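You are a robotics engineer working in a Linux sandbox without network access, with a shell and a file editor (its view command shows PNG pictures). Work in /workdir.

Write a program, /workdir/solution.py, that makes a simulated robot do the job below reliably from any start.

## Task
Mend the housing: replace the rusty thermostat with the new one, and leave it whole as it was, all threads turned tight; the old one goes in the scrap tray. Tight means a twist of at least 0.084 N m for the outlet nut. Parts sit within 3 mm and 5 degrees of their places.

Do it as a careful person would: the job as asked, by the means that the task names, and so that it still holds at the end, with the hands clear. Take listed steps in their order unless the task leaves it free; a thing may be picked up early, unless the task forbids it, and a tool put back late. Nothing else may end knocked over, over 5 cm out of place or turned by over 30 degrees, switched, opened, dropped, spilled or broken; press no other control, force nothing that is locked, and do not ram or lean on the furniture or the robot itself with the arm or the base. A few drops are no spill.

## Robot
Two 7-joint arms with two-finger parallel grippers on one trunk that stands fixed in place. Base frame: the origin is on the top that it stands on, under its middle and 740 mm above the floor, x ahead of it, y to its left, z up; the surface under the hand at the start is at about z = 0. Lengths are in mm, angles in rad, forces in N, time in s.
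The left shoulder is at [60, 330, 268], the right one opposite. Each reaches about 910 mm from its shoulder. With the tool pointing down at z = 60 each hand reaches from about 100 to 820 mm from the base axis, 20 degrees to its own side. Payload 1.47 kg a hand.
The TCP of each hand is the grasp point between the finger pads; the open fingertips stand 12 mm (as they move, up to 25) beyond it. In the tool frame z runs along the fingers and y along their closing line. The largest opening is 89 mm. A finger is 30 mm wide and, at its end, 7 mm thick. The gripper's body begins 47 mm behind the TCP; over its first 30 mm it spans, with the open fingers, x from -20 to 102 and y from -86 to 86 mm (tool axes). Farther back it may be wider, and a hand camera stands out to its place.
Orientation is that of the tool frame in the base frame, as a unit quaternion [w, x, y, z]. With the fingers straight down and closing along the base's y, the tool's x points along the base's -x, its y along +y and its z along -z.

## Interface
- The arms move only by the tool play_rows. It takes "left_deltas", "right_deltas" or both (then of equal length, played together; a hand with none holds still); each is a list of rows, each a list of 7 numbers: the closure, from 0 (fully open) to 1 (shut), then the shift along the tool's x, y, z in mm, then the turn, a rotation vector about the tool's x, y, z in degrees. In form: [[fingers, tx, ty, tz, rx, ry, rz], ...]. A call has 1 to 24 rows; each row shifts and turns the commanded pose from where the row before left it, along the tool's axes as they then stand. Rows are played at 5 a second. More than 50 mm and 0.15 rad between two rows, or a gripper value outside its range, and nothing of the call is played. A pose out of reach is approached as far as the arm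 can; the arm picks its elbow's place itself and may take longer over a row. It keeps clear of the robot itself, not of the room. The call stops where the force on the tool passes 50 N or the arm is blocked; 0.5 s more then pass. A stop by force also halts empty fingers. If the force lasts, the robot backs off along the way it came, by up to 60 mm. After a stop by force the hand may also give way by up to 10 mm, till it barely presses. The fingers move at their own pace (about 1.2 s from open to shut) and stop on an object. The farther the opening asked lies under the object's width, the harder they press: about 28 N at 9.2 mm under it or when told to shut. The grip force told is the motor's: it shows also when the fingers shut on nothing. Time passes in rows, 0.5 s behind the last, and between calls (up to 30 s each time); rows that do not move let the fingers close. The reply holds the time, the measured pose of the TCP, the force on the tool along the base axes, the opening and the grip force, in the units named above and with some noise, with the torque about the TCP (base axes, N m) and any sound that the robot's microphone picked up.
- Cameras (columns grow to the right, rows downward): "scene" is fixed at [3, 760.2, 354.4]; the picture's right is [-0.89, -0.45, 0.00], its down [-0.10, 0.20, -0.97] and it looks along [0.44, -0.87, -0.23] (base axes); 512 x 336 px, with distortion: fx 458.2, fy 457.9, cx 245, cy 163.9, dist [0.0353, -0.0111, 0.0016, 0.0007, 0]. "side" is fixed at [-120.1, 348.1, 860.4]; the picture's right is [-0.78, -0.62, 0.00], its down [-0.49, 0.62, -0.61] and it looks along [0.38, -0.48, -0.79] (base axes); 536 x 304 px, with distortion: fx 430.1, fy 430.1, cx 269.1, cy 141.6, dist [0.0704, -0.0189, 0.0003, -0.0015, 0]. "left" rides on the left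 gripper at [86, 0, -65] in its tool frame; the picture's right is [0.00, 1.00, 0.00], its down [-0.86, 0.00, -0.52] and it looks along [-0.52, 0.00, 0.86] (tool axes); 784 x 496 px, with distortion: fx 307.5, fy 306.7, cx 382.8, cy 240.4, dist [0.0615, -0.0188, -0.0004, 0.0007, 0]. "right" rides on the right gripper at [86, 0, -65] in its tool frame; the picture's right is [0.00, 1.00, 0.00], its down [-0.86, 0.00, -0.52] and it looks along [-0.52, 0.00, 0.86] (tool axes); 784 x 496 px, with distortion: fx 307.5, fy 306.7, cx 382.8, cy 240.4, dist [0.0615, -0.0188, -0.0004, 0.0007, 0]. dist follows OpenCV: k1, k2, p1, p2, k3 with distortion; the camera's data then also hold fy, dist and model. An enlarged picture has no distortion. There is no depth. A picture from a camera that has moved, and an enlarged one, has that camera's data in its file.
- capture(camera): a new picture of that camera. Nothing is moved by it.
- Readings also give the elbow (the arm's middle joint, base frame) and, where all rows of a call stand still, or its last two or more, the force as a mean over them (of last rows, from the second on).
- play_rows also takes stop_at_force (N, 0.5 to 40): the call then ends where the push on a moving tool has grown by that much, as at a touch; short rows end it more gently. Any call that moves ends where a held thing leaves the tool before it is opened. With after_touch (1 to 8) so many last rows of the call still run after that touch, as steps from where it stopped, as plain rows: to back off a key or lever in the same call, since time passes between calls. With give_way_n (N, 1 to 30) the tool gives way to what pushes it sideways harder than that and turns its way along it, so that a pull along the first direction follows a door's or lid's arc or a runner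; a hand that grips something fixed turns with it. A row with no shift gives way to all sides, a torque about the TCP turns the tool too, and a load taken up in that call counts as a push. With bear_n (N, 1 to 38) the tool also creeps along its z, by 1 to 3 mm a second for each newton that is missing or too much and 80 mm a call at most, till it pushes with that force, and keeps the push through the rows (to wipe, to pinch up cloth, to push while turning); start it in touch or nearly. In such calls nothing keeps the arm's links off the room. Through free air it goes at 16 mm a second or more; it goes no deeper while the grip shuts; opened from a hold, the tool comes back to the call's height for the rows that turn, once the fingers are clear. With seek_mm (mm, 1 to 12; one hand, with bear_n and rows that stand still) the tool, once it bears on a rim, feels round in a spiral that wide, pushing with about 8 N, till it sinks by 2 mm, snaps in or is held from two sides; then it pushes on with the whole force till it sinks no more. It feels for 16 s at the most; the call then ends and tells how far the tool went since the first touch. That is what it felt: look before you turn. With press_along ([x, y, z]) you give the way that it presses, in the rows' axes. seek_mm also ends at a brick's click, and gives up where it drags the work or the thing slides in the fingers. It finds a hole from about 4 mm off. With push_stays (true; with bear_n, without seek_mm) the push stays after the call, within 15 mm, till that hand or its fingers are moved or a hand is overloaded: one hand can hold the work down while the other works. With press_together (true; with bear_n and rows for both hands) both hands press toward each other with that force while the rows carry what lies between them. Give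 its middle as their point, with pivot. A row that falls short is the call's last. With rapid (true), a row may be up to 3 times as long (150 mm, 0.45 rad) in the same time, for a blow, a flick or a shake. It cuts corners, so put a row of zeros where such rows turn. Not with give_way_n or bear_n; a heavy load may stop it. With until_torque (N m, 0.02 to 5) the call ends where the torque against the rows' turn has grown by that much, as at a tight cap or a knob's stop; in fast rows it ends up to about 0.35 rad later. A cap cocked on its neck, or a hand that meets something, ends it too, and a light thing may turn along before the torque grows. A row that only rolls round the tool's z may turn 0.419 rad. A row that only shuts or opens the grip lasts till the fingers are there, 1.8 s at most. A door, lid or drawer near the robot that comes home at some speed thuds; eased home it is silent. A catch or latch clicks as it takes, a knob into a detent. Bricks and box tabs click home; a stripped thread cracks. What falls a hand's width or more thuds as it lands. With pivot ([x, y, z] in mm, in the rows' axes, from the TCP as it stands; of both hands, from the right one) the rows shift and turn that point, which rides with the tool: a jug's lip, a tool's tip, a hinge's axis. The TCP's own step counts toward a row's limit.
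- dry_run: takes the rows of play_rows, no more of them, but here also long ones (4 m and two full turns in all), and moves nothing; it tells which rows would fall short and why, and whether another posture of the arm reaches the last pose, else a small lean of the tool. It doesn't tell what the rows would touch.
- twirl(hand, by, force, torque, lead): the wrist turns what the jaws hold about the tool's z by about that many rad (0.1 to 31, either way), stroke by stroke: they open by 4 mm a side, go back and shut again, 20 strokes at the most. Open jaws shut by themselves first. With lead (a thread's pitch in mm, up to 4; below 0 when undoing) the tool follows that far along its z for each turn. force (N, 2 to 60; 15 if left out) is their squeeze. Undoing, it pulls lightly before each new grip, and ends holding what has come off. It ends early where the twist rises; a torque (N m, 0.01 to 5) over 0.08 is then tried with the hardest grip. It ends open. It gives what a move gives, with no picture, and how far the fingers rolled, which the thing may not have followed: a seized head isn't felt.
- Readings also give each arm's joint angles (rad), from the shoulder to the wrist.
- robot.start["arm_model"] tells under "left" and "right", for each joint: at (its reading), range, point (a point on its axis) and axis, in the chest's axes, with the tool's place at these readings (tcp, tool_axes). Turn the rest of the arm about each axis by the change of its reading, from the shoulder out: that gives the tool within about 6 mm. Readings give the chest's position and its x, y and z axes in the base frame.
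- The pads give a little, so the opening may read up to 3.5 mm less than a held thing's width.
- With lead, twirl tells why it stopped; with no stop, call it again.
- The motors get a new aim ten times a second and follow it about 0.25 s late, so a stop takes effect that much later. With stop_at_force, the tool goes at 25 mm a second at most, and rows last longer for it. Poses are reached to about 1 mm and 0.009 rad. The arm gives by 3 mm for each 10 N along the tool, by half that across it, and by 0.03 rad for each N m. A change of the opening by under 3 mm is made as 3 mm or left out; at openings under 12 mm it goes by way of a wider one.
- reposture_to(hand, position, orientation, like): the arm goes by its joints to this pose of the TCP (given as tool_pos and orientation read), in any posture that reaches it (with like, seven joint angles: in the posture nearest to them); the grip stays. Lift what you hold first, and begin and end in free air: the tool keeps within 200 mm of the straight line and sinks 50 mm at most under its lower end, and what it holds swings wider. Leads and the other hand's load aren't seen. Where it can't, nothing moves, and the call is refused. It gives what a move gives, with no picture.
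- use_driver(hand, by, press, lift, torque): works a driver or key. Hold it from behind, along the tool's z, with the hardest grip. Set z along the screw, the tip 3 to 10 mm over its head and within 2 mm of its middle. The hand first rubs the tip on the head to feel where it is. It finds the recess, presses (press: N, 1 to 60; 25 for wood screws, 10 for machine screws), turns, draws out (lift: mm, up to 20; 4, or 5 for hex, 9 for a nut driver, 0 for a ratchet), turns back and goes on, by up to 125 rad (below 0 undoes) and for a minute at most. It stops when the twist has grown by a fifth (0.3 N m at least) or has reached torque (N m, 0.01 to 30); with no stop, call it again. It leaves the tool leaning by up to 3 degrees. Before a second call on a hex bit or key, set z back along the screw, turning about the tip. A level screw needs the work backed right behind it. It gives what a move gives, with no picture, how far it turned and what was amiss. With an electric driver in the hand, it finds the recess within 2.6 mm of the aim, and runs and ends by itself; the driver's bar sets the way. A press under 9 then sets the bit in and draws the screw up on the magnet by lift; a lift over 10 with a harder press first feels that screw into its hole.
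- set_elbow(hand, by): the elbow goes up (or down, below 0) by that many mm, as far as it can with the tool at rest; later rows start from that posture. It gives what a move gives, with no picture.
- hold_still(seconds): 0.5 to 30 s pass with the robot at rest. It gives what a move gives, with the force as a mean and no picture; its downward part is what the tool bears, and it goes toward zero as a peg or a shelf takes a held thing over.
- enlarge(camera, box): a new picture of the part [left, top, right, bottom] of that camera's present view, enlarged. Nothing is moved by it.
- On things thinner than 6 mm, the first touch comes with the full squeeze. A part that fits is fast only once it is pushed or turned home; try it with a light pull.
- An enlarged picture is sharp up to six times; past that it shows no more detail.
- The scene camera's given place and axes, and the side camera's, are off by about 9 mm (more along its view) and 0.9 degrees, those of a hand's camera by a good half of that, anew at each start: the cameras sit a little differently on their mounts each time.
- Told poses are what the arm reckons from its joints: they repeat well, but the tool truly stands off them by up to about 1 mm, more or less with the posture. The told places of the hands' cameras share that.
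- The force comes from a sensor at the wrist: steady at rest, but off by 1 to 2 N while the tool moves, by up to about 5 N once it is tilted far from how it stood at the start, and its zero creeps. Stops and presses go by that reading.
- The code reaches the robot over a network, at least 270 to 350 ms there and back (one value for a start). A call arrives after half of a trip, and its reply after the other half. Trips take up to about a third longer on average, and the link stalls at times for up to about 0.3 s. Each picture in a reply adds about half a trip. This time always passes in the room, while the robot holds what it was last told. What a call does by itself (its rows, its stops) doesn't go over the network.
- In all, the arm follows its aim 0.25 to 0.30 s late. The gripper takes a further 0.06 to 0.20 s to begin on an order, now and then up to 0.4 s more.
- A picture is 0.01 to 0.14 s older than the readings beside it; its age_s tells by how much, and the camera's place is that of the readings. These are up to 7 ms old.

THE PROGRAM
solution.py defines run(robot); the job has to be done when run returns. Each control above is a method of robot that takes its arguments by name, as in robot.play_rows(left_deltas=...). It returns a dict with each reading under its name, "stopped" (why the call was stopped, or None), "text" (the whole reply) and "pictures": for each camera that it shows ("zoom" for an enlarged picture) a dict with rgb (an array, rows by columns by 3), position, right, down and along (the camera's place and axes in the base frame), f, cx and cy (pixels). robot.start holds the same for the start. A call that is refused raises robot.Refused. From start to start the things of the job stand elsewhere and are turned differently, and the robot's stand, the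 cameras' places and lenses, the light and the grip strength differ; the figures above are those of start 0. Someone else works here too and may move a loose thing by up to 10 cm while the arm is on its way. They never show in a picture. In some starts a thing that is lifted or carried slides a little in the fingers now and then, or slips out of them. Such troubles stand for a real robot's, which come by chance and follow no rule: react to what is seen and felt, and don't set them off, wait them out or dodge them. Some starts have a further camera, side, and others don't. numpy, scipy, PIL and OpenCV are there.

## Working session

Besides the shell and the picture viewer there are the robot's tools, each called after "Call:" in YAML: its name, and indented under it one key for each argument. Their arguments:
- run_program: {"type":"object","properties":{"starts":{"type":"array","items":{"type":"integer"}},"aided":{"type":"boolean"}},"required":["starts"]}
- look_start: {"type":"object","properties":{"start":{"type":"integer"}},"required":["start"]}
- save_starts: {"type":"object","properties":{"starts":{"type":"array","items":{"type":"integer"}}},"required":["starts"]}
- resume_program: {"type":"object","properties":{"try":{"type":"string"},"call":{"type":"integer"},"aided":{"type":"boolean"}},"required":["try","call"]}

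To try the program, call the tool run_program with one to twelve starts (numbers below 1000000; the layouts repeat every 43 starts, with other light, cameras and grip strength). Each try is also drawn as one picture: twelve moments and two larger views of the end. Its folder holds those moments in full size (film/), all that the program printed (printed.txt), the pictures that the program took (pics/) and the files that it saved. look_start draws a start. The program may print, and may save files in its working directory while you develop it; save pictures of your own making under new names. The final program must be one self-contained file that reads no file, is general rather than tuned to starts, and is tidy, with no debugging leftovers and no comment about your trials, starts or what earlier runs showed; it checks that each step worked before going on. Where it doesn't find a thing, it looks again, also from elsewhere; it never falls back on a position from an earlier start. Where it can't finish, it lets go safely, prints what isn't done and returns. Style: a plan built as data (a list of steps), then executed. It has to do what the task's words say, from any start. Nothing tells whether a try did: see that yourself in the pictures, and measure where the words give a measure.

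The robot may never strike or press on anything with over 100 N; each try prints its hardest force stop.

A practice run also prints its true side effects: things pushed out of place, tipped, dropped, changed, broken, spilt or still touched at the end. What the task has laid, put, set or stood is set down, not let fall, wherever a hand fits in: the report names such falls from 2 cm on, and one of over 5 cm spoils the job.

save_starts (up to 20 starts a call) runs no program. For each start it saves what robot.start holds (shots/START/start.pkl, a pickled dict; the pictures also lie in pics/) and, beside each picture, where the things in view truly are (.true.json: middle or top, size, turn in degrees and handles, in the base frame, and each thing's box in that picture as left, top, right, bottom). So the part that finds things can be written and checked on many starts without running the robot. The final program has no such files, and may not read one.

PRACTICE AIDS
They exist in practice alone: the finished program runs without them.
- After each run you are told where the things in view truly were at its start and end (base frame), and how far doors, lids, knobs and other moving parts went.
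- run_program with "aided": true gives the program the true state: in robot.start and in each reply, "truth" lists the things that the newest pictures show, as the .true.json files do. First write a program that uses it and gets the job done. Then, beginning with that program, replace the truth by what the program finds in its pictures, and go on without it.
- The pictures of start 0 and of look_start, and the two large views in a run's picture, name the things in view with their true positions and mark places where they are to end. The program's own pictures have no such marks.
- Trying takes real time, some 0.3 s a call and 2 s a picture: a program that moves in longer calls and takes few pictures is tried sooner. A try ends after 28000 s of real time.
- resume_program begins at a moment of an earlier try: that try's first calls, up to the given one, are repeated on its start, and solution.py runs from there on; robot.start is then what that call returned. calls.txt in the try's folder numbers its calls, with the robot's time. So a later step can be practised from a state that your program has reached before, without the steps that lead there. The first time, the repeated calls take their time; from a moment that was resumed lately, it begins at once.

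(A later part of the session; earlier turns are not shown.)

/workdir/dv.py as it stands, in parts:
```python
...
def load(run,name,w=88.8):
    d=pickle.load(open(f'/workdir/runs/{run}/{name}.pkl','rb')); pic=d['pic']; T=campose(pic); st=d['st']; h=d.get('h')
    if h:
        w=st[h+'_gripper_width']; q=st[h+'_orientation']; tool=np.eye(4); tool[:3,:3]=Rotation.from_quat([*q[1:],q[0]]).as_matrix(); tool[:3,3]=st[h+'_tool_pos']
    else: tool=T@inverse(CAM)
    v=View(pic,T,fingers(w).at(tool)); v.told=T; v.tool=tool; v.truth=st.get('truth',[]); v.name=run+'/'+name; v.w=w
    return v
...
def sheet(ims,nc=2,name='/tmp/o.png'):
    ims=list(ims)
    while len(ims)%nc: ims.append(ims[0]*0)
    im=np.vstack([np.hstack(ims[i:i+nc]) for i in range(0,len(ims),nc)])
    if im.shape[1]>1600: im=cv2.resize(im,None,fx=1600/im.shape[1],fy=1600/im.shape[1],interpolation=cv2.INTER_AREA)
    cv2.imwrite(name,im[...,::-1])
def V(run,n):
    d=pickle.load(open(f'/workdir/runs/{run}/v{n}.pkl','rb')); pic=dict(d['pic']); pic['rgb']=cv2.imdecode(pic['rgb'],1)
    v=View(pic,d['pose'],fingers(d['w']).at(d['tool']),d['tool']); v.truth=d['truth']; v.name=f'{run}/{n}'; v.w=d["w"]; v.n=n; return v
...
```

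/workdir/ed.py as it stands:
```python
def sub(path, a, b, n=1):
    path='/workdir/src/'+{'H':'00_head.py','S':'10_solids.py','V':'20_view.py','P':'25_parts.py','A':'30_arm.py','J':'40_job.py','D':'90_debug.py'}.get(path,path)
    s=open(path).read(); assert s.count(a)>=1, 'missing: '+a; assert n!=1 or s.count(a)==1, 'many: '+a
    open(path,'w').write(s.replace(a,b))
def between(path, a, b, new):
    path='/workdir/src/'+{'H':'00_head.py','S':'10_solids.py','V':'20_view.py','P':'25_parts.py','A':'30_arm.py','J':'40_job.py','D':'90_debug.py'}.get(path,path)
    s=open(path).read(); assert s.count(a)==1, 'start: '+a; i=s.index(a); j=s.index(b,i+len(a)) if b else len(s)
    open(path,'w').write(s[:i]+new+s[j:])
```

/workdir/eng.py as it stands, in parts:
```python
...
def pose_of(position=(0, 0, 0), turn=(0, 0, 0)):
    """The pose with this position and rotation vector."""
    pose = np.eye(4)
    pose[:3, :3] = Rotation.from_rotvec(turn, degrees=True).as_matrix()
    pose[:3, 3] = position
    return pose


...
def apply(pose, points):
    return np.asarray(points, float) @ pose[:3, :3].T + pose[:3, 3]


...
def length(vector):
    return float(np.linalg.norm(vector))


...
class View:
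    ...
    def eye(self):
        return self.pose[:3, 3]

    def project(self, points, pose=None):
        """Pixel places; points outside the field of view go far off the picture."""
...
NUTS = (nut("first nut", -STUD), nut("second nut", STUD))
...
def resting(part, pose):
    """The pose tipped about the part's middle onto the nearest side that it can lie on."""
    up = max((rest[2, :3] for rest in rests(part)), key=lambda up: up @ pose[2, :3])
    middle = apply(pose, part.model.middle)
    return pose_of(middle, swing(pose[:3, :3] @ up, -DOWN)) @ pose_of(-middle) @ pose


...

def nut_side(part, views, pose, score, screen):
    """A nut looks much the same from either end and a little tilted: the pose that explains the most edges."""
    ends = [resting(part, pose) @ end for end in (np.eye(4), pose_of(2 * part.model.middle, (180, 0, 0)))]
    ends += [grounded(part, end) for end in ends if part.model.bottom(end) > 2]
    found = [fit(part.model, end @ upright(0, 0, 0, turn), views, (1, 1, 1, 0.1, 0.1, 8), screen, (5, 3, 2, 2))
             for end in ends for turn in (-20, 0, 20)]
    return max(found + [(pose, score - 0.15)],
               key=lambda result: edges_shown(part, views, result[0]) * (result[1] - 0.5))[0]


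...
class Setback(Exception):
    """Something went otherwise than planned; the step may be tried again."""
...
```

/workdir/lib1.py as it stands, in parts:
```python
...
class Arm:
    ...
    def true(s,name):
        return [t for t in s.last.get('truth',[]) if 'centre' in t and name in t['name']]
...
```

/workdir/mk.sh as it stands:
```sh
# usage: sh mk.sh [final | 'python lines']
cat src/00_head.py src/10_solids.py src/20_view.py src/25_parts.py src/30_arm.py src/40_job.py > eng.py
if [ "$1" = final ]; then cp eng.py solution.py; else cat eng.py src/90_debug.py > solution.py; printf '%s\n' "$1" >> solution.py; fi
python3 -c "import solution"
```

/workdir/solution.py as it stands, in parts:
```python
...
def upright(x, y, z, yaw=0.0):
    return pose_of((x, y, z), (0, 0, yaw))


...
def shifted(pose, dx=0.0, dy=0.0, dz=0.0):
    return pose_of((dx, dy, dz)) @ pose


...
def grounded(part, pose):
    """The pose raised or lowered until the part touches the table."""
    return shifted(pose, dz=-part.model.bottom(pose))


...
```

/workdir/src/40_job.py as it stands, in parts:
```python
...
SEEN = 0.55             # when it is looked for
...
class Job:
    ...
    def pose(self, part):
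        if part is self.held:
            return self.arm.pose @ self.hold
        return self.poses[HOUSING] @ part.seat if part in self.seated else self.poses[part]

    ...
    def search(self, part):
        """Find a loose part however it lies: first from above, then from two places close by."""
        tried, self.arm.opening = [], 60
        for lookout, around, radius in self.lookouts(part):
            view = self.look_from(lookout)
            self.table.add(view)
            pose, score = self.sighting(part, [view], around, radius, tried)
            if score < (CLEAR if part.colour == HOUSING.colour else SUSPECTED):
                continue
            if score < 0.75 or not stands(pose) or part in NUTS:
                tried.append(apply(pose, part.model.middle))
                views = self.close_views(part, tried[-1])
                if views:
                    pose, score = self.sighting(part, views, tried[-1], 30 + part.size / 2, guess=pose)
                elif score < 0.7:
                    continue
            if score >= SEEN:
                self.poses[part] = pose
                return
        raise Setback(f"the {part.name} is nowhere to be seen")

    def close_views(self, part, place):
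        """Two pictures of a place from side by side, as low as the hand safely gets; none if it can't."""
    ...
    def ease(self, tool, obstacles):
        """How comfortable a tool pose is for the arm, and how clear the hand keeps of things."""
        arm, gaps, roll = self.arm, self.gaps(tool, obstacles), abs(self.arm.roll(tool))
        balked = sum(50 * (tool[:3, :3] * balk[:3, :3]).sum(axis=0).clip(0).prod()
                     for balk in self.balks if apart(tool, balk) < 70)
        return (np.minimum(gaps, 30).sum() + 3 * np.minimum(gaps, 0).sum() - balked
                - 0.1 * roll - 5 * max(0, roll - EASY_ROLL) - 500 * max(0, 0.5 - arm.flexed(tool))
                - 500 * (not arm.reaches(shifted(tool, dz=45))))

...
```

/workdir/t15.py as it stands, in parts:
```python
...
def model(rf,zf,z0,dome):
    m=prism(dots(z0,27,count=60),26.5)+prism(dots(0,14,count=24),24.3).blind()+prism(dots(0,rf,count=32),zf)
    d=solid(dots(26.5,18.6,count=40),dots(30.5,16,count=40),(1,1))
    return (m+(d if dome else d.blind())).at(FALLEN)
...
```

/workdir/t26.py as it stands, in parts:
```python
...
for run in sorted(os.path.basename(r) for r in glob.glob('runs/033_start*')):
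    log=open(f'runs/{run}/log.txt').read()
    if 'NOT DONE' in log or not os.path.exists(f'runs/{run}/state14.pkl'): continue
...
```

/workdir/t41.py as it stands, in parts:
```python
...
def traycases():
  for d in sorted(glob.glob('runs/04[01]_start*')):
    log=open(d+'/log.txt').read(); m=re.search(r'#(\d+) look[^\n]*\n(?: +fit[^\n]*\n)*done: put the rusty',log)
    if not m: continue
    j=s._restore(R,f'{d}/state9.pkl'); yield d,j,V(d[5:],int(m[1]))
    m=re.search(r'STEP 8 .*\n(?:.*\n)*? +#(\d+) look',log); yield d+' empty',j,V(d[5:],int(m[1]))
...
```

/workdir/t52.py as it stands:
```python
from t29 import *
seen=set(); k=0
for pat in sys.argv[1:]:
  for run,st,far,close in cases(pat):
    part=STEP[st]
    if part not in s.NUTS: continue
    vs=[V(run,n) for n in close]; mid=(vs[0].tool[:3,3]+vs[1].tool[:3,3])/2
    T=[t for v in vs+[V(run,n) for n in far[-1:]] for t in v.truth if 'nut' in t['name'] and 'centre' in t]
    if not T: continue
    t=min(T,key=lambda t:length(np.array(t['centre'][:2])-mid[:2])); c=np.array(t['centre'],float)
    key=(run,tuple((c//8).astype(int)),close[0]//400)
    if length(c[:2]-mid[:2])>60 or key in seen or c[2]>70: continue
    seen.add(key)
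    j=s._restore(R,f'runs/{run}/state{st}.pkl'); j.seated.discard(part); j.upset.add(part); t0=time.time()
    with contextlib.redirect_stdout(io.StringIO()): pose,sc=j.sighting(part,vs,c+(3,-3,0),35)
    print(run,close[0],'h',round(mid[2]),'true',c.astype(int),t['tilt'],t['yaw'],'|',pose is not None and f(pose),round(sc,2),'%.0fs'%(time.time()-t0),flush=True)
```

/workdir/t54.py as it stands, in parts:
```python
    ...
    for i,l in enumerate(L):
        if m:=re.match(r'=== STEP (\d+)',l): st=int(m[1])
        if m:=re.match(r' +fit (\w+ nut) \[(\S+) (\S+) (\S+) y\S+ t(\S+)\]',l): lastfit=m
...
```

```bash
cd /workdir && python3 - <<'E'
from ed import *
sub('J','balked = sum(50 * (tool','balked = sum(130 * (tool')
sub('P','''def nut_side(part, views, pose, score, screen):
    """A nut looks much the same from either end and a little tilted: the pose that explains the most edges."""
    ends = [resting(part, pose) @ end for end in (np.eye(4), pose_of(2 * part.model.middle, (180, 0, 0)))]
''','''def end_for_end(part, pose):
    return pose @ pose_of(2 * part.model.middle, (180, 0, 0))


def same_way(part, pose, before):
    """A nut that was laid on its side and is still there points as it did, whatever it looks like."""
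    stayed = length(apply(pose, part.model.middle) - apply(before, part.model.middle)) < 20
    opposed = pose[:2, 2] @ before[:2, 2] < -0.7
    return end_for_end(part, pose) if stayed and opposed else pose


def nut_side(part, views, pose, score, screen):
    """A nut looks much the same from either end and a little tilted: the pose that explains the most edges."""
    ends = [resting(part, pose), end_for_end(part, resting(part, pose))]
''')
sub('J','''            if score >= SEEN:
                self.poses[part] = pose
                return
        raise Setback(f"the {part.name} is nowhere to be seen")

    def close_views''','''            if score >= SEEN:
                self.poses[part] = same_way(part, pose, self.poses[part]) if part in NUTS else pose
                return
        raise Setback(f"the {part.name} is nowhere to be seen")

    def close_views''')
E
grep -n "self.poses\[part\]\b.*=\|self.poses\[self.held\]" src/40_job.py; grep -n -B2 -A12 "def lookouts" src/40_job.py | head -20; grep -n -A4 "def middle\|middle =" src/10_solids.py | head
```

```text
256:            part, self.poses[self.held] = self.held, levelled(self.pose(self.held))
546:        self.poses[self.held], self.held = place, None
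172-        return max(found, key=lambda result: result[1])
173-
174:    def lookouts(self, part):
175-        """Tool poses to look for a thing from, with the middle and radius of the search."""
176-        arm, housing = self.arm, self.poses[HOUSING][:3, 3]
177-        if part in self.poses:
178-            place = self.poses[part][:3, 3]
179-            yield self.above(place, TRAVEL_HEIGHT), place, 130
180-            yield self.above(place, 300, arm.easy_yaw(place)), place, 220
181-        middle = (housing + arm.shoulder) / 2
182-        for place in (housing, middle + 0.3 * (housing - middle)):
183-            for roll in (-110, 0, 110):
184-                yield self.above(place, 340, arm.easy_yaw(place) + roll), place, 450
185-
186-    def look_from(self, lookout):
55:    def middle(self):
56-        return (self.edges[:, :3].min(axis=0) + self.edges[:, :3].max(axis=0)) / 2
57-
58-    def blind(self):
59-        """The same solids as a mere screen."""
```

```bash
cd /workdir && python3 - <<'E'
from ed import *
sub('J','same_way(part, pose, self.poses[part]) if part in NUTS else pose','same_way(part, pose, self.poses.get(part, pose)) if part in NUTS else pose')
E
sh mk.sh '' && cat > t59.py <<'E'
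from t29 import *
part=s.NUTS[0]
a=s.grounded(part,upright(400,100,0,30)@s.pose_of(turn=(0,105,0)))
b=s.grounded(part,upright(402,101,0,40)@s.pose_of(turn=(0,90,0)))
for p in (b,s.end_for_end(part,b),upright(400,100,0,0),s.end_for_end(part,upright(400,100,0,0)),shifted(s.end_for_end(part,b),50,0)):
    r=s.same_way(part,p,a); print(p[:3,2],r[:3,2],apply(r,part.model.middle))
E
python3 t59.py; python3 t52.py '043_start232' | head -4; awk 'length>120' src/[0-4]*.py; cp -r src src_045; sh mk.sh final; wc -l solution.py; python3 -m pyflakes solution.py 2>&1 | head; grep -n "print(" solution.py; sed -n 1,30p solution.py
```

```text
[0.77 0.64 0.  ] [0.77 0.64 0.  ] [405.95 104.31   8.3 ]
[-0.77 -0.64 -0.  ] [0.77 0.64 0.  ] [405.95 104.31   8.3 ]
[0. 0. 1.] [0. 0. 1.] [400.   100.     5.15]
[ 0. -0. -1.] [ 0. -0. -1.] [400.   100.     5.15]
[-0.77 -0.64 -0.  ] [-0.77 -0.64 -0.  ] [455.95 104.31   8.3 ]
043_start232 291 h 79 true [329  50   5] 180 -57.0 | [328.6 51.2 10.2 y2.0 t180.0] 0.85 5s
043_start232 315 h 79 true [585 -37   5] 180 -115.0 | [584.8 -35.4 10.2 y-58.8 t180.0] 0.92 8s
043_start232 335 h 80 true [557 -27   5] 180 -116.0 | [556.9 -25.9 10.3 y64.9 t180.0] 0.9 9s
043_start232 359 h 80 true [300  19   5] 180 -22.0 | [300.2 20.1 9.9 y-140.1 t180.0] 0.86 5s
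1988 solution.py
python3.13: No module named pyflakes
1974:            print("done:", title)
1978:            print(f"setback ({title}): {setback}")
1987:            print("NOT DONE:", "; ".join(title for title, *_ in PLAN[index:-1] or PLAN[-1:]))
"""Replace the rusty thermostat of the housing with the new one.

One arm does the job with its hand camera. Parts are found by their colours and
then measured by fitting the edges of simple solid models to the pictures.
Lengths are in mm, angles in degrees, and a pose is a 4 x 4 matrix.
"""
import contextlib
import dataclasses
import functools
import itertools
import math

import cv2
import numpy as np
from numpy.lib.stride_tricks import sliding_window_view
from scipy.optimize import least_squares
from scipy.spatial.transform import Rotation


# ---------------------------------------------------------------- poses

DOWN = np.array([0.0, 0.0, -1.0])


def pose_of(position=(0, 0, 0), turn=(0, 0, 0)):
    """The pose with this position and rotation vector."""
    pose = np.eye(4)
    pose[:3, :3] = Rotation.from_rotvec(turn, degrees=True).as_matrix()
    pose[:3, 3] = position
    return pose
Traceback (most recent call last):
  File "/workdir/t52.py", line 16, in <module>
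    print(run,close[0],'h',round(mid[2]),'true',c.astype(int),t['tilt'],t['yaw'],'|',pose is not None and f(pose),round(sc,2),'%.0fs'%(time.time()-t0),flush=True)
    ~~~~~^^^^^^^^^^^^^^^^^^^^^^^^^^^^^^^^^^^^^^^^^^^^^^^^^^^^^^^^^^^^^^^^^^^^^^^^^^^^^^^^^^^^^^^^^^^^^^^^^^^^^^^^^^^^^^^^^^^^^^^^^^^^^^^^^^^^^^^^^^^^^^^^^^^^^^^^^
BrokenPipeError: [Errno 32] Broken pipe
Exception ignored on flushing sys.stdout:
BrokenPipeError: [Errno 32] Broken pipe
```

Call:
run_program:
  starts: [33,34,35,36,37,38,39,40,41,42]
  aided: false

```text
start 33: the program ran to its end; ended at 854 s after 362 calls; force stops 0; side effects: none; picture: runs/045_start33/film.png
truly, at the start (base frame, mm): new thermostat middle [401.0, 102.0, 21.0], turned -106.0 degrees; outlet gasket middle [550.0, 18.0, 64.0], turned 0.0 degrees; water outlet middle [550.0, 46.0, 102.0], turned 0.0 degrees; outlet nut middle [501.0, 30.0, 90.0], turned 0.0 degrees; outlet nut middle [599.0, 30.0, 90.0], turned 0.0 degrees; scrap tray top [870.0, 60.0, 4.0], turned 0.0 degrees; thermostat leaflet middle [639.0, 272.0, 133.0], turned -6.0 degrees; spares board middle [260.0, 40.0, 17.0], turned 0.0 degrees; thermostat housing middle [550.0, 26.0, 49.0], turned 0.0 degrees
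truly, at the end (base frame, mm): new thermostat middle [549.0, 28.0, 56.0], turned 177.0 degrees; outlet gasket middle [548.0, 16.0, 64.0], turned -4.0 degrees; water outlet middle [550.0, 44.0, 101.0], turned -4.0 degrees; outlet nut middle [500.0, 31.0, 90.0], turned -30.0 degrees; outlet nut middle [598.0, 25.0, 90.0], turned 38.0 degrees; rusty thermostat middle [858.0, 27.0, 25.0], turned 24.0 degrees; scrap tray top [870.0, 60.0, 4.0], turned 0.0 degrees; thermostat housing middle [548.0, 24.0, 49.0], turned -4.0 degrees; thermostat leaflet middle [639.0, 272.0, 133.0], turned -6.0 degrees; spares board middle [260.0, 40.0, 17.0], turned 0.0 degrees; scrap tray middle [870.0, 60.0, 15.0], turned 0.0 degrees
done: find the housing
done: choose the arm
done: calibrate the hand camera
done: find the new thermostat and stand it up
done: take off the first nut
done: take off the second nut
done: take off the outlet
done: take off the gasket
done: put the rusty thermostat in the scrap tray
done: seat the new thermostat
done: put the gasket back
done: put the outlet back
done: screw on the first nut
done: screw on the second nut
done: check that the first nut is still tight
done: take the hand away

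start 34: the program ran to its end; ended at 832 s after 354 calls; force stops 0; side effects: none; picture: runs/045_start34/film.png
truly, at the start (base frame, mm): new thermostat middle [408.0, 51.0, 21.0], turned 116.0 degrees; outlet gasket middle [550.0, 18.0, 64.0], turned 0.0 degrees; water outlet middle [550.0, 46.0, 102.0], turned 0.0 degrees; outlet nut middle [501.0, 30.0, 90.0], turned 0.0 degrees; outlet nut middle [599.0, 30.0, 90.0], turned 0.0 degrees; scrap tray top [870.0, 60.0, 4.0], turned 0.0 degrees; thermostat leaflet middle [459.0, 306.0, 133.0], turned -10.0 degrees; thermostat housing middle [550.0, 26.0, 49.0], turned 0.0 degrees; spares board middle [260.0, 40.0, 17.0], turned 0.0 degrees
truly, at the end (base frame, mm): new thermostat middle [550.0, 29.0, 56.0], turned 0.0 degrees; outlet gasket middle [549.0, 17.0, 64.0], turned -1.0 degrees; water outlet middle [550.0, 45.0, 101.0], turned -1.0 degrees; outlet nut middle [501.0, 30.0, 90.0], turned -25.0 degrees; outlet nut middle [599.0, 29.0, 90.0], turned -145.0 degrees; rusty thermostat middle [838.0, 27.0, 25.0], turned 24.0 degrees; scrap tray top [870.0, 60.0, 4.0], turned 0.0 degrees; thermostat housing middle [550.0, 26.0, 49.0], turned -1.0 degrees; thermostat leaflet middle [459.0, 306.0, 133.0], turned -10.0 degrees; spares board middle [260.0, 40.0, 17.0], turned 0.0 degrees; scrap tray middle [870.0, 60.0, 15.0], turned 0.0 degrees
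done: find the housing
done: choose the arm
done: calibrate the hand camera
done: find the new thermostat and stand it up
done: take off the first nut
done: take off the second nut
done: take off the outlet
done: take off the gasket
done: put the rusty thermostat in the scrap tray
done: seat the new thermostat
done: put the gasket back
done: put the outlet back
done: screw on the first nut
done: screw on the second nut
done: check that the first nut is still tight
done: take the hand away

start 35: the program ran to its end; ended at 988 s after 408 calls; force stops 0; side effects: none; picture: runs/045_start35/film.png
truly, at the start (base frame, mm): new thermostat middle [486.0, -120.0, 21.0], turned 97.0 degrees; outlet gasket middle [550.0, 18.0, 64.0], turned 0.0 degrees; water outlet middle [550.0, 46.0, 102.0], turned 0.0 degrees; outlet nut middle [501.0, 30.0, 90.0], turned 0.0 degrees; outlet nut middle [599.0, 30.0, 90.0], turned 0.0 degrees; scrap tray top [870.0, 60.0, 4.0], turned 0.0 degrees; thermostat leaflet middle [448.0, 290.0, 133.0], turned -11.0 degrees; thermostat housing middle [550.0, 26.0, 49.0], turned 0.0 degrees; spares board middle [260.0, 40.0, 17.0], turned 0.0 degrees
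truly, at the end (base frame, mm): new thermostat middle [548.0, 29.0, 56.0], turned -3.0 degrees; outlet gasket middle [547.0, 16.0, 64.0], turned -2.0 degrees; water outlet middle [548.0, 44.0, 101.0], turned -2.0 degrees; outlet nut middle [499.0, 30.0, 90.0], turned -23.0 degrees; outlet nut middle [597.0, 26.0, 90.0], turned 39.0 degrees; rusty thermostat middle [837.0, 28.0, 25.0], turned 25.0 degrees; scrap tray top [870.0, 60.0, 4.0], turned 0.0 degrees; thermostat housing middle [548.0, 24.0, 49.0], turned -2.0 degrees; thermostat leaflet middle [448.0, 290.0, 133.0], turned -11.0 degrees; spares board middle [260.0, 40.0, 17.0], turned 0.0 degrees; scrap tray middle [870.0, 60.0, 15.0], turned 0.0 degrees
done: find the housing
done: choose the arm
done: calibrate the hand camera
done: find the new thermostat and stand it up
done: take off the first nut
done: take off the second nut
done: take off the outlet
done: take off the gasket
done: put the rusty thermostat in the scrap tray
setback (seat the new thermostat): the new thermostat has slipped out of the fingers
done: seat the new thermostat
done: put the gasket back
done: put the outlet back
done: screw on the first nut
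done: screw on the second nut
done: check that the first nut is still tight
done: take the hand away

start 36: the program ran to its end; ended at 995 s after 440 calls; force stops 0; side effects: none; picture: runs/045_start36/film.png
truly, at the start (base frame, mm): new thermostat middle [162.0, 209.0, 21.0], turned -70.0 degrees; outlet gasket middle [218.0, 50.0, 64.0], turned -90.0 degrees; water outlet middle [246.0, 50.0, 102.0], turned -90.0 degrees; outlet nut middle [230.0, 99.0, 90.0], turned -90.0 degrees; outlet nut middle [230.0, 1.0, 90.0], turned -90.0 degrees; scrap tray top [260.0, -270.0, 4.0], turned -90.0 degrees; thermostat leaflet middle [501.0, -60.0, 133.0], turned -77.0 degrees; thermostat housing middle [226.0, 50.0, 49.0], turned -90.0 degrees; scrap tray middle [260.0, -270.0, 15.0], turned -90.0 degrees; spares board middle [240.0, 340.0, 17.0], turned -90.0 degrees
truly, at the end (base frame, mm): new thermostat middle [228.0, 50.0, 56.0], turned 86.0 degrees; outlet gasket middle [216.0, 50.0, 64.0], turned -93.0 degrees; water outlet middle [243.0, 49.0, 101.0], turned -93.0 degrees; outlet nut middle [230.0, 99.0, 90.0], turned -7.0 degrees; outlet nut middle [225.0, 1.0, 90.0], turned -118.0 degrees; rusty thermostat middle [245.0, -256.0, 25.0], turned -73.0 degrees; scrap tray top [260.0, -272.0, 4.0], turned -91.0 degrees; thermostat housing middle [223.0, 50.0, 49.0], turned -93.0 degrees; spares board middle [240.0, 340.0, 17.0], turned -90.0 degrees; thermostat leaflet middle [501.0, -60.0, 133.0], turned -77.0 degrees; scrap tray middle [260.0, -272.0, 15.0], turned -91.0 degrees
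done: find the housing
done: choose the arm
done: calibrate the hand camera
done: find the new thermostat and stand it up
done: take off the first nut
done: take off the second nut
done: take off the outlet
done: take off the gasket
done: put the rusty thermostat in the scrap tray
setback (seat the new thermostat): the hand has no room at the new thermostat
done: seat the new thermostat
done: put the gasket back
setback (put the outlet back): the outlet has slipped out of the fingers
done: put the outlet back
setback (screw on the first nut): the first nut has slipped out of the fingers
done: screw on the first nut
done: screw on the second nut
done: check that the first nut is still tight
done: take the hand away

start 37: the program ran to its end; ended at 863 s after 369 calls; force stops 0; side effects: none; picture: runs/045_start37/film.png
truly, at the start (base frame, mm): new thermostat middle [251.0, 192.0, 21.0], turned -34.0 degrees; outlet gasket middle [218.0, 50.0, 64.0], turned -90.0 degrees; water outlet middle [246.0, 50.0, 102.0], turned -90.0 degrees; outlet nut middle [230.0, 99.0, 90.0], turned -90.0 degrees; outlet nut middle [230.0, 1.0, 90.0], turned -90.0 degrees; scrap tray top [260.0, -270.0, 4.0], turned -90.0 degrees; thermostat leaflet middle [528.0, 36.0, 133.0], turned -94.0 degrees; spares board middle [240.0, 340.0, 17.0], turned -90.0 degrees; scrap tray middle [260.0, -270.0, 15.0], turned -90.0 degrees; thermostat housing middle [226.0, 50.0, 49.0], turned -90.0 degrees
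truly, at the end (base frame, mm): new thermostat middle [228.0, 50.0, 56.0], turned -93.0 degrees; outlet gasket middle [216.0, 51.0, 64.0], turned -94.0 degrees; water outlet middle [244.0, 49.0, 101.0], turned -94.0 degrees; outlet nut middle [232.0, 98.0, 90.0], turned -117.0 degrees; outlet nut middle [225.0, 1.0, 90.0], turned 117.0 degrees; rusty thermostat middle [244.0, -256.0, 25.0], turned -73.0 degrees; scrap tray top [260.0, -270.0, 4.0], turned -90.0 degrees; thermostat housing middle [224.0, 50.0, 49.0], turned -94.0 degrees; thermostat leaflet middle [528.0, 36.0, 133.0], turned -94.0 degrees; spares board middle [240.0, 340.0, 17.0], turned -90.0 degrees; scrap tray middle [260.0, -270.0, 15.0], turned -90.0 degrees
done: find the housing
done: choose the arm
done: calibrate the hand camera
done: find the new thermostat and stand it up
done: take off the first nut
done: take off the second nut
done: take off the outlet
done: take off the gasket
done: put the rusty thermostat in the scrap tray
done: seat the new thermostat
done: put the gasket back
done: put the outlet back
done: screw on the first nut
done: screw on the second nut
done: check that the first nut is still tight
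done: take the hand away

start 38: the program ran to its end; ended at 861 s after 366 calls; force stops 0; side effects: none; picture: runs/045_start38/film.png
truly, at the start (base frame, mm): new thermostat middle [243.0, 209.0, 21.0], turned -60.0 degrees; outlet gasket middle [218.0, 50.0, 64.0], turned -90.0 degrees; water outlet middle [246.0, 50.0, 102.0], turned -90.0 degrees; outlet nut middle [230.0, 99.0, 90.0], turned -90.0 degrees; outlet nut middle [230.0, 1.0, 90.0], turned -90.0 degrees; scrap tray top [260.0, -270.0, 4.0], turned -90.0 degrees; thermostat leaflet middle [515.0, -2.0, 133.0], turned -96.0 degrees; scrap tray middle [260.0, -270.0, 15.0], turned -90.0 degrees; thermostat housing middle [226.0, 50.0, 49.0], turned -90.0 degrees; spares board middle [240.0, 340.0, 17.0], turned -90.0 degrees
truly, at the end (base frame, mm): new thermostat middle [230.0, 51.0, 56.0], turned -90.0 degrees; outlet gasket middle [216.0, 51.0, 64.0], turned -90.0 degrees; water outlet middle [245.0, 51.0, 101.0], turned -89.0 degrees; outlet nut middle [229.0, 100.0, 90.0], turned 0.0 degrees; outlet nut middle [229.0, 2.0, 90.0], turned 13.0 degrees; rusty thermostat middle [245.0, -255.0, 25.0], turned -72.0 degrees; scrap tray top [260.0, -270.0, 4.0], turned -90.0 degrees; thermostat housing middle [225.0, 51.0, 49.0], turned -90.0 degrees; thermostat leaflet middle [515.0, -2.0, 133.0], turned -96.0 degrees; spares board middle [240.0, 340.0, 17.0], turned -90.0 degrees; scrap tray middle [260.0, -270.0, 15.0], turned -90.0 degrees
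done: find the housing
done: choose the arm
done: calibrate the hand camera
done: find the new thermostat and stand it up
done: take off the first nut
done: take off the second nut
done: take off the outlet
done: take off the gasket
done: put the rusty thermostat in the scrap tray
done: seat the new thermostat
done: put the gasket back
done: put the outlet back
done: screw on the first nut
done: screw on the second nut
done: check that the first nut is still tight
done: take the hand away

start 39: the program ran to its end; ended at 863 s after 356 calls; force stops 0; side effects: none; picture: runs/045_start39/film.png
truly, at the start (base frame, mm): new thermostat middle [348.0, 72.0, 21.0], turned -138.0 degrees; outlet gasket middle [500.0, 18.0, 64.0], turned 0.0 degrees; water outlet middle [500.0, 46.0, 102.0], turned 0.0 degrees; outlet nut middle [451.0, 30.0, 90.0], turned 0.0 degrees; outlet nut middle [549.0, 30.0, 90.0], turned 0.0 degrees; scrap tray top [820.0, 60.0, 4.0], turned 0.0 degrees; thermostat leaflet middle [559.0, 269.0, 133.0], turned 0.0 degrees; thermostat housing middle [500.0, 26.0, 49.0], turned 0.0 degrees; spares board middle [210.0, 40.0, 17.0], turned 0.0 degrees
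truly, at the end (base frame, mm): new thermostat middle [499.0, 29.0, 56.0], turned 180.0 degrees; outlet gasket middle [500.0, 17.0, 64.0], turned 0.0 degrees; water outlet middle [500.0, 44.0, 101.0], turned 0.0 degrees; outlet nut middle [450.0, 28.0, 90.0], turned 155.0 degrees; outlet nut middle [548.0, 29.0, 90.0], turned -19.0 degrees; rusty thermostat middle [784.0, 27.0, 25.0], turned 27.0 degrees; scrap tray top [820.0, 60.0, 4.0], turned 0.0 degrees; thermostat housing middle [499.0, 25.0, 49.0], turned 0.0 degrees; thermostat leaflet middle [559.0, 269.0, 133.0], turned 0.0 degrees; spares board middle [210.0, 40.0, 17.0], turned 0.0 degrees; scrap tray middle [820.0, 60.0, 15.0], turned 0.0 degrees
done: find the housing
done: choose the arm
done: calibrate the hand camera
done: find the new thermostat and stand it up
done: take off the first nut
done: take off the second nut
done: take off the outlet
done: take off the gasket
done: put the rusty thermostat in the scrap tray
done: seat the new thermostat
done: put the gasket back
done: put the outlet back
done: screw on the first nut
done: screw on the second nut
done: check that the first nut is still tight
done: take the hand away

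start 40: the program ran to its end; ended at 940 s after 388 calls; force stops 0; side effects: none; picture: runs/045_start40/film.png
truly, at the start (base frame, mm): new thermostat middle [395.0, 142.0, 21.0], turned -21.0 degrees; outlet gasket middle [550.0, 18.0, 64.0], turned 0.0 degrees; water outlet middle [550.0, 46.0, 102.0], turned 0.0 degrees; outlet nut middle [501.0, 30.0, 90.0], turned 0.0 degrees; outlet nut middle [599.0, 30.0, 90.0], turned 0.0 degrees; scrap tray top [870.0, 60.0, 4.0], turned 0.0 degrees; thermostat leaflet middle [659.0, 264.0, 133.0], turned 2.0 degrees; spares board middle [260.0, 40.0, 17.0], turned 0.0 degrees; thermostat housing middle [550.0, 26.0, 49.0], turned 0.0 degrees
truly, at the end (base frame, mm): new thermostat middle [550.0, 27.0, 56.0], turned -2.0 degrees; outlet gasket middle [550.0, 15.0, 64.0], turned -2.0 degrees; water outlet middle [551.0, 43.0, 101.0], turned -2.0 degrees; outlet nut middle [501.0, 29.0, 90.0], turned -26.0 degrees; outlet nut middle [599.0, 25.0, 90.0], turned 108.0 degrees; rusty thermostat middle [836.0, 27.0, 25.0], turned 25.0 degrees; scrap tray top [870.0, 60.0, 4.0], turned 0.0 degrees; thermostat housing middle [550.0, 23.0, 49.0], turned -2.0 degrees; thermostat leaflet middle [659.0, 264.0, 133.0], turned 2.0 degrees; spares board middle [260.0, 40.0, 17.0], turned 0.0 degrees; scrap tray middle [870.0, 60.0, 15.0], turned 0.0 degrees
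done: find the housing
done: choose the arm
done: calibrate the hand camera
done: find the new thermostat and stand it up
done: take off the first nut
done: take off the second nut
done: take off the outlet
done: take off the gasket
done: put the rusty thermostat in the scrap tray
setback (seat the new thermostat): the new thermostat has slipped out of the fingers
done: seat the new thermostat
done: put the gasket back
done: put the outlet back
done: screw on the first nut
done: screw on the second nut
done: check that the first nut is still tight
done: take the hand away

start 41: the program ran to its end; ended at 920 s after 389 calls; force stops 0; side effects: none; picture: runs/045_start41/film.png
truly, at the start (base frame, mm): new thermostat middle [203.0, 174.0, 21.0], turned 179.0 degrees; outlet gasket middle [218.0, 50.0, 64.0], turned -90.0 degrees; water outlet middle [246.0, 50.0, 102.0], turned -90.0 degrees; outlet nut middle [230.0, 99.0, 90.0], turned -90.0 degrees; outlet nut middle [230.0, 1.0, 90.0], turned -90.0 degrees; scrap tray top [260.0, -270.0, 4.0], turned -90.0 degrees; thermostat leaflet middle [499.0, 125.0, 133.0], turned -79.0 degrees; spares board middle [240.0, 340.0, 17.0], turned -90.0 degrees; thermostat housing middle [226.0, 50.0, 49.0], turned -90.0 degrees; scrap tray middle [260.0, -270.0, 15.0], turned -90.0 degrees
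truly, at the end (base frame, mm): new thermostat middle [229.0, 52.0, 56.0], turned 90.0 degrees; outlet gasket middle [217.0, 53.0, 64.0], turned -91.0 degrees; water outlet middle [245.0, 53.0, 101.0], turned -91.0 degrees; outlet nut middle [230.0, 101.0, 90.0], turned -113.0 degrees; outlet nut middle [229.0, 3.0, 90.0], turned 14.0 degrees; rusty thermostat middle [244.0, -255.0, 25.0], turned -73.0 degrees; scrap tray top [260.0, -270.0, 4.0], turned -90.0 degrees; thermostat housing middle [225.0, 52.0, 49.0], turned -91.0 degrees; thermostat leaflet middle [499.0, 125.0, 133.0], turned -79.0 degrees; spares board middle [240.0, 340.0, 17.0], turned -90.0 degrees
done: find the housing
done: choose the arm
done: calibrate the hand camera
done: find the new thermostat and stand it up
done: take off the first nut
done: take off the second nut
done: take off the outlet
done: take off the gasket
done: put the rusty thermostat in the scrap tray
done: seat the new thermostat
done: put the gasket back
done: put the outlet back
done: screw on the first nut
setback (screw on the second nut): the second nut has slipped out of the fingers
done: screw on the second nut
done: check that the first nut is still tight
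done: take the hand away

start 42: the program ran to its end; ended at 841 s after 370 calls; force stops 0; side effects: none; picture: runs/045_start42/film.png
truly, at the start (base frame, mm): new thermostat middle [432.0, 213.0, 21.0], turned -169.0 degrees; outlet gasket middle [218.0, 50.0, 64.0], turned -90.0 degrees; water outlet middle [246.0, 50.0, 102.0], turned -90.0 degrees; outlet nut middle [230.0, 99.0, 90.0], turned -90.0 degrees; outlet nut middle [230.0, 1.0, 90.0], turned -90.0 degrees; scrap tray top [260.0, -270.0, 4.0], turned -90.0 degrees; thermostat leaflet middle [514.0, -57.0, 133.0], turned -98.0 degrees; spares board middle [240.0, 340.0, 17.0], turned -90.0 degrees; scrap tray middle [260.0, -270.0, 15.0], turned -90.0 degrees; thermostat housing middle [226.0, 50.0, 49.0], turned -90.0 degrees
truly, at the end (base frame, mm): new thermostat middle [231.0, 50.0, 56.0], turned 90.0 degrees; outlet gasket middle [219.0, 50.0, 64.0], turned -91.0 degrees; water outlet middle [247.0, 50.0, 101.0], turned -90.0 degrees; outlet nut middle [231.0, 100.0, 90.0], turned 9.0 degrees; outlet nut middle [231.0, 2.0, 90.0], turned -108.0 degrees; rusty thermostat middle [244.0, -255.0, 25.0], turned -72.0 degrees; scrap tray top [260.0, -270.0, 4.0], turned -90.0 degrees; thermostat housing middle [227.0, 51.0, 49.0], turned -90.0 degrees; spares board middle [240.0, 340.0, 17.0], turned -90.0 degrees; thermostat leaflet middle [514.0, -57.0, 133.0], turned -98.0 degrees; scrap tray middle [260.0, -270.0, 15.0], turned -90.0 degrees
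done: find the housing
done: choose the arm
done: calibrate the hand camera
done: find the new thermostat and stand it up
done: take off the first nut
done: take off the second nut
done: take off the outlet
done: take off the gasket
done: put the rusty thermostat in the scrap tray
done: seat the new thermostat
done: put the gasket back
done: put the outlet back
done: screw on the first nut
done: screw on the second nut
done: check that the first nut is still tight
done: take the hand away
```

```bash
cd /workdir; cp solution.py solution_045.py; ls runs/045_start36 runs/045_start36/film | head -40; tail -5 runs/045_start36/calls.txt; python3 -c "
from PIL import Image
print(Image.open('runs/045_start36/film.png').size)"
```

```text
runs/045_start36:
calls.txt
film
film.png
pics
printed.txt
solution.py

runs/045_start36/film:
00_0s.png
01_46s.png
02_73s.png
03_111s.png
04_159s.png
05_236s.png
06_305s.png
07_428s.png
08_591s.png
09_773s.png
10_859s.png
11_995s.png
436 988.3 s play_rows
437 988.6 s capture
438 990.3 s play_rows
439 993.9 s play_rows
440 995.1 s play_rows
(1280, 1000)
```

View /workdir/runs/045_start36/film.png

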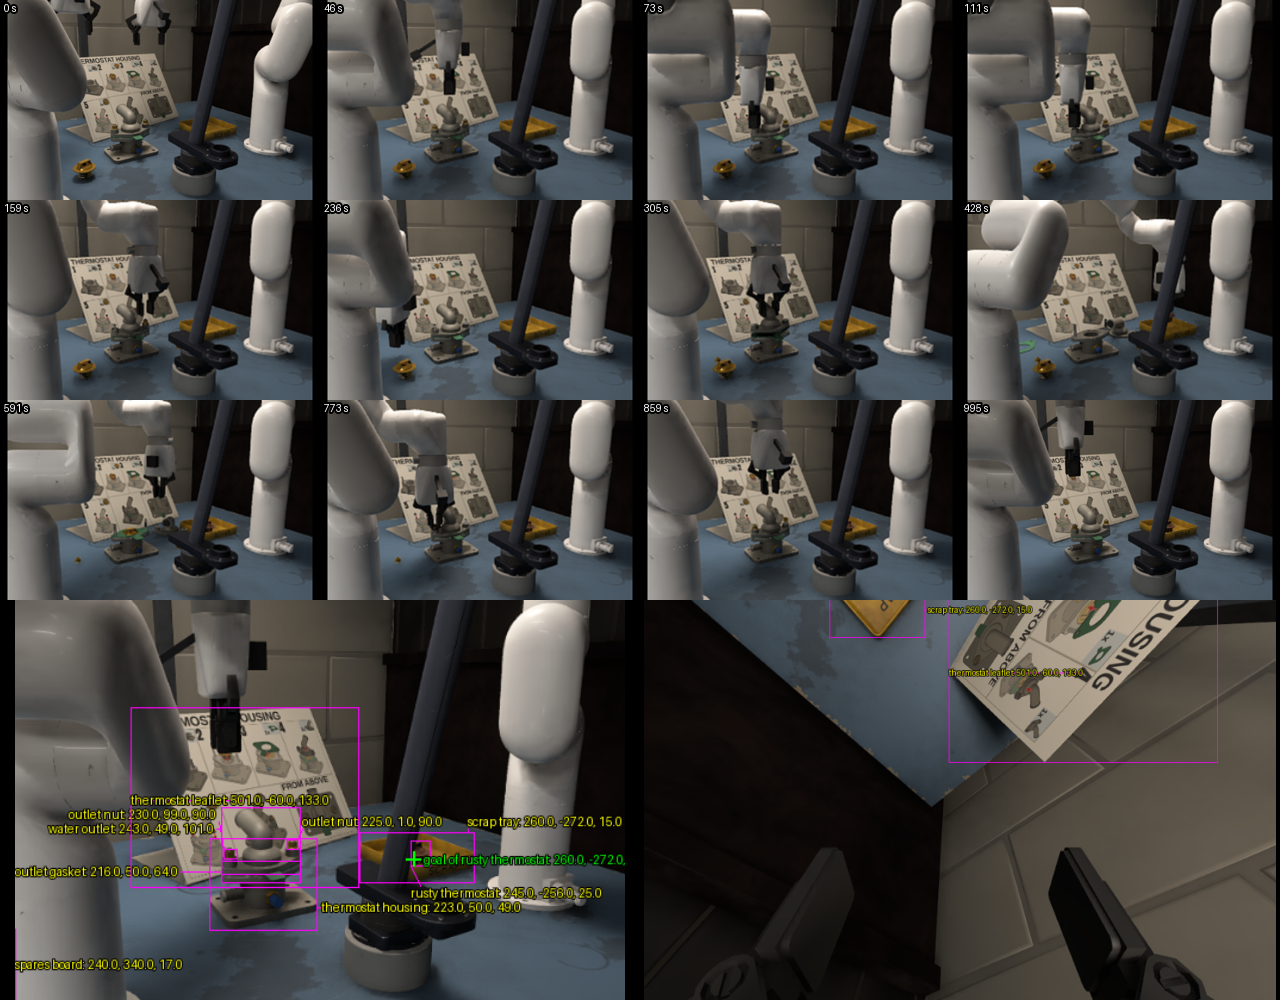

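```bash
cd /workdir && ls runs/045_start33/pics | tail -4; python3 - <<'E'
import glob,cv2,numpy as np,json
ims=[]
for k in range(33,43):
    fs=sorted(glob.glob(f'runs/045_start{k}/pics/*.png'))
    im=cv2.imread(fs[-1]); im=(255*(im/255.)**0.7).astype(np.uint8)[20:420,130:640]
    cv2.putText(im,f'{k} '+fs[-1].split('/')[-1],(5,20),0,0.6,(0,255,255),2); ims.append(im)
ims+= [ims[0]*0]*2
cv2.imwrite('/tmp/ends.png',cv2.resize(np.vstack([np.hstack(ims[i:i+4]) for i in (0,4,8)]),None,fx=0.78,fy=0.78,interpolation=cv2.INTER_AREA))
E
grep -n "look" runs/043_start280/log.txt | grep -n "#18[3-9]\|#19[0-9]\|#20[0-9]\|#21[0-5]" | cut -c1-40; ls start0/pics; python3 -c "
import json,glob
for f in sorted(glob.glob('shots/*/pics/*.true.json'))[:1]: print(f, json.dumps(json.load(open(f)))[:1500])"
```

```text
397_right.json
397_right.png
409_right.json
409_right.png
60:370:       #183 look err [ 1.15  0.7 
61:377: 522.3 #188 r move<travel<go<look
62:378:       #189 look err [ 0.52 -0.27
63:382: 528.3 #190 r move<travel<go<look
64:383:       #191 look err [ 2.15  0.16
65:393:       #196 look err [ 1.32 -0.27
66:401:       #204 look err [ 0.77 -0.  
67:410: 577.7 #210 r move<travel<go<look
68:411:       #211 look err [ 0.73 -0.54
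69:417: 585.6 #212 r move<travel<go<look
70:418:       #213 look err [ 0.55 -0.44
000_left.json
000_left.png
000_right.json
000_right.png
000_scene.json
000_scene.png
000_side.json
000_side.png
shots/0/pics/000_left.true.json {"time_s": 0.0, "things": [{"name": "new thermostat", "centre": [312.0, 175.0, 21.0], "size": [54.0, 54.0, 42.0], "yaw": -51.0, "tilt": 0, "foot_top_z": [0.0, 42.0], "box": [341, -18, 401, 55]}, {"name": "outlet gasket", "centre": [218.0, 50.0, 64.0], "size": [122.0, 96.0, 3.0], "yaw": -90.0, "tilt": 0, "foot_top_z": [62.0, 65.0]}, {"name": "water outlet", "centre": [246.0, 50.0, 102.0], "size": [122.0, 103.0, 73.0], "yaw": -90.0, "tilt": 0, "foot_top_z": [65.0, 138.0]}, {"name": "outlet nut", "centre": [230.0, 99.0, 90.0], "size": [13.0, 15.0, 10.0], "yaw": -90.0, "tilt": 0, "foot_top_z": [85.0, 95.0]}, {"name": "outlet nut", "centre": [230.0, 1.0, 90.0], "size": [13.0, 15.0, 10.0], "yaw": -90.0, "tilt": 0, "foot_top_z": [85.0, 95.0]}, {"name": "scrap tray", "top": [260.0, -270.0, 4.0], "size": [136.0, 136.0], "yaw": -90.0}, {"name": "thermostat leaflet", "centre": [511.0, 109.0, 133.0], "size": [420.0, 193.0, 265.0], "yaw": -94.0, "tilt": 0, "foot_top_z": [0.0, 265.0], "box": [-28, 118, 545, 464]}, {"name": "thermostat housing", "centre": [226.0, 50.0, 49.0], "size": [140.0, 108.0, 98.0], "yaw": -90.0, "tilt": 0, "foot_top_z": [0.0, 99.0]}, {"name": "spares board", "centre": [240.0, 340.0, 17.0], "size": [120.0, 170.0, 34.0], "yaw": -90.0, "tilt": 0, "foot_top_z": [0.0, 34.0], "box": [479, -22, 625, 37]}, {"name": "scrap tray", "centre": [260.0, -270.0, 15.0], "size": [150.0, 150.0, 30.0], "yaw": -90.0, "tilt": 0, "foot_top_z": [0.0, 30.0], "box": [-28, 5, -12, 45]}]}
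```

View /tmp/ends.png

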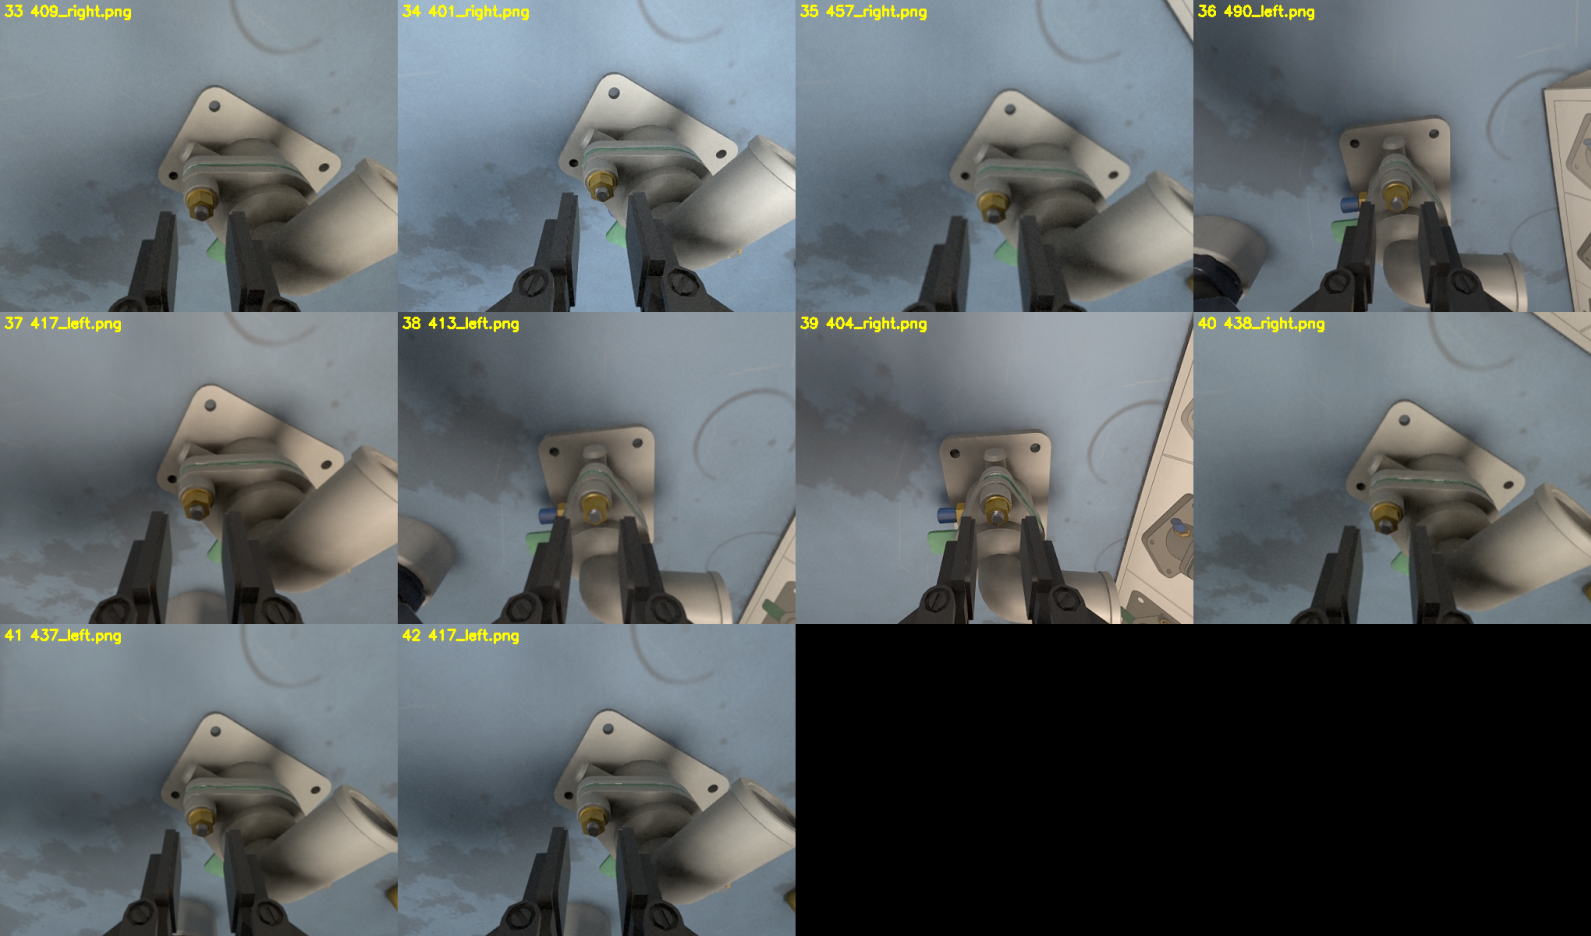

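```bash
cd /workdir && cat > t60.py <<'E'
from dv import *
import re,glob
ims=[]
for run in ('043_start280','043_start220','043_start244'):
    L=open(f'runs/{run}/log.txt').read()
    for step,name in ((8,'rusty'),(9,'new th'),(10,'new th')):
        seg=L.split(f'=== STEP {step} ')[1].split('=== STEP')[0]
        best=None
        for n in re.findall(r'#(\d+) look',seg):
            v=V(run,int(n))
            for t in v.truth:
                if name in t['name'] and 'centre' in t:
                    c=np.array(t['centre'],float); d=length(c-v.eye); px=v.project(c[None])[0]
                    if v.w>25 and 60<px[0]<720 and 60<px[1]<330 and (best is None or d<best[0]): best=d,v,px,t
        if best is None: continue
        d,v,px,t=best; r=int(307*40/d); x,y=px.astype(int)
        im=(255*(v.rgb[max(y-r,0):y+r,max(x-r,0):x+r]/255.)**0.7).astype(np.uint8); im=cv2.resize(im,(400,400),interpolation=cv2.INTER_CUBIC)
        cv2.putText(im,f"{run[4:]} {name} yaw {t['yaw']}",(5,18),0,0.55,(255,255,0),1); ims.append(im)
sheet(ims,3)
E
python3 t60.py
```

```text
(no output)
```

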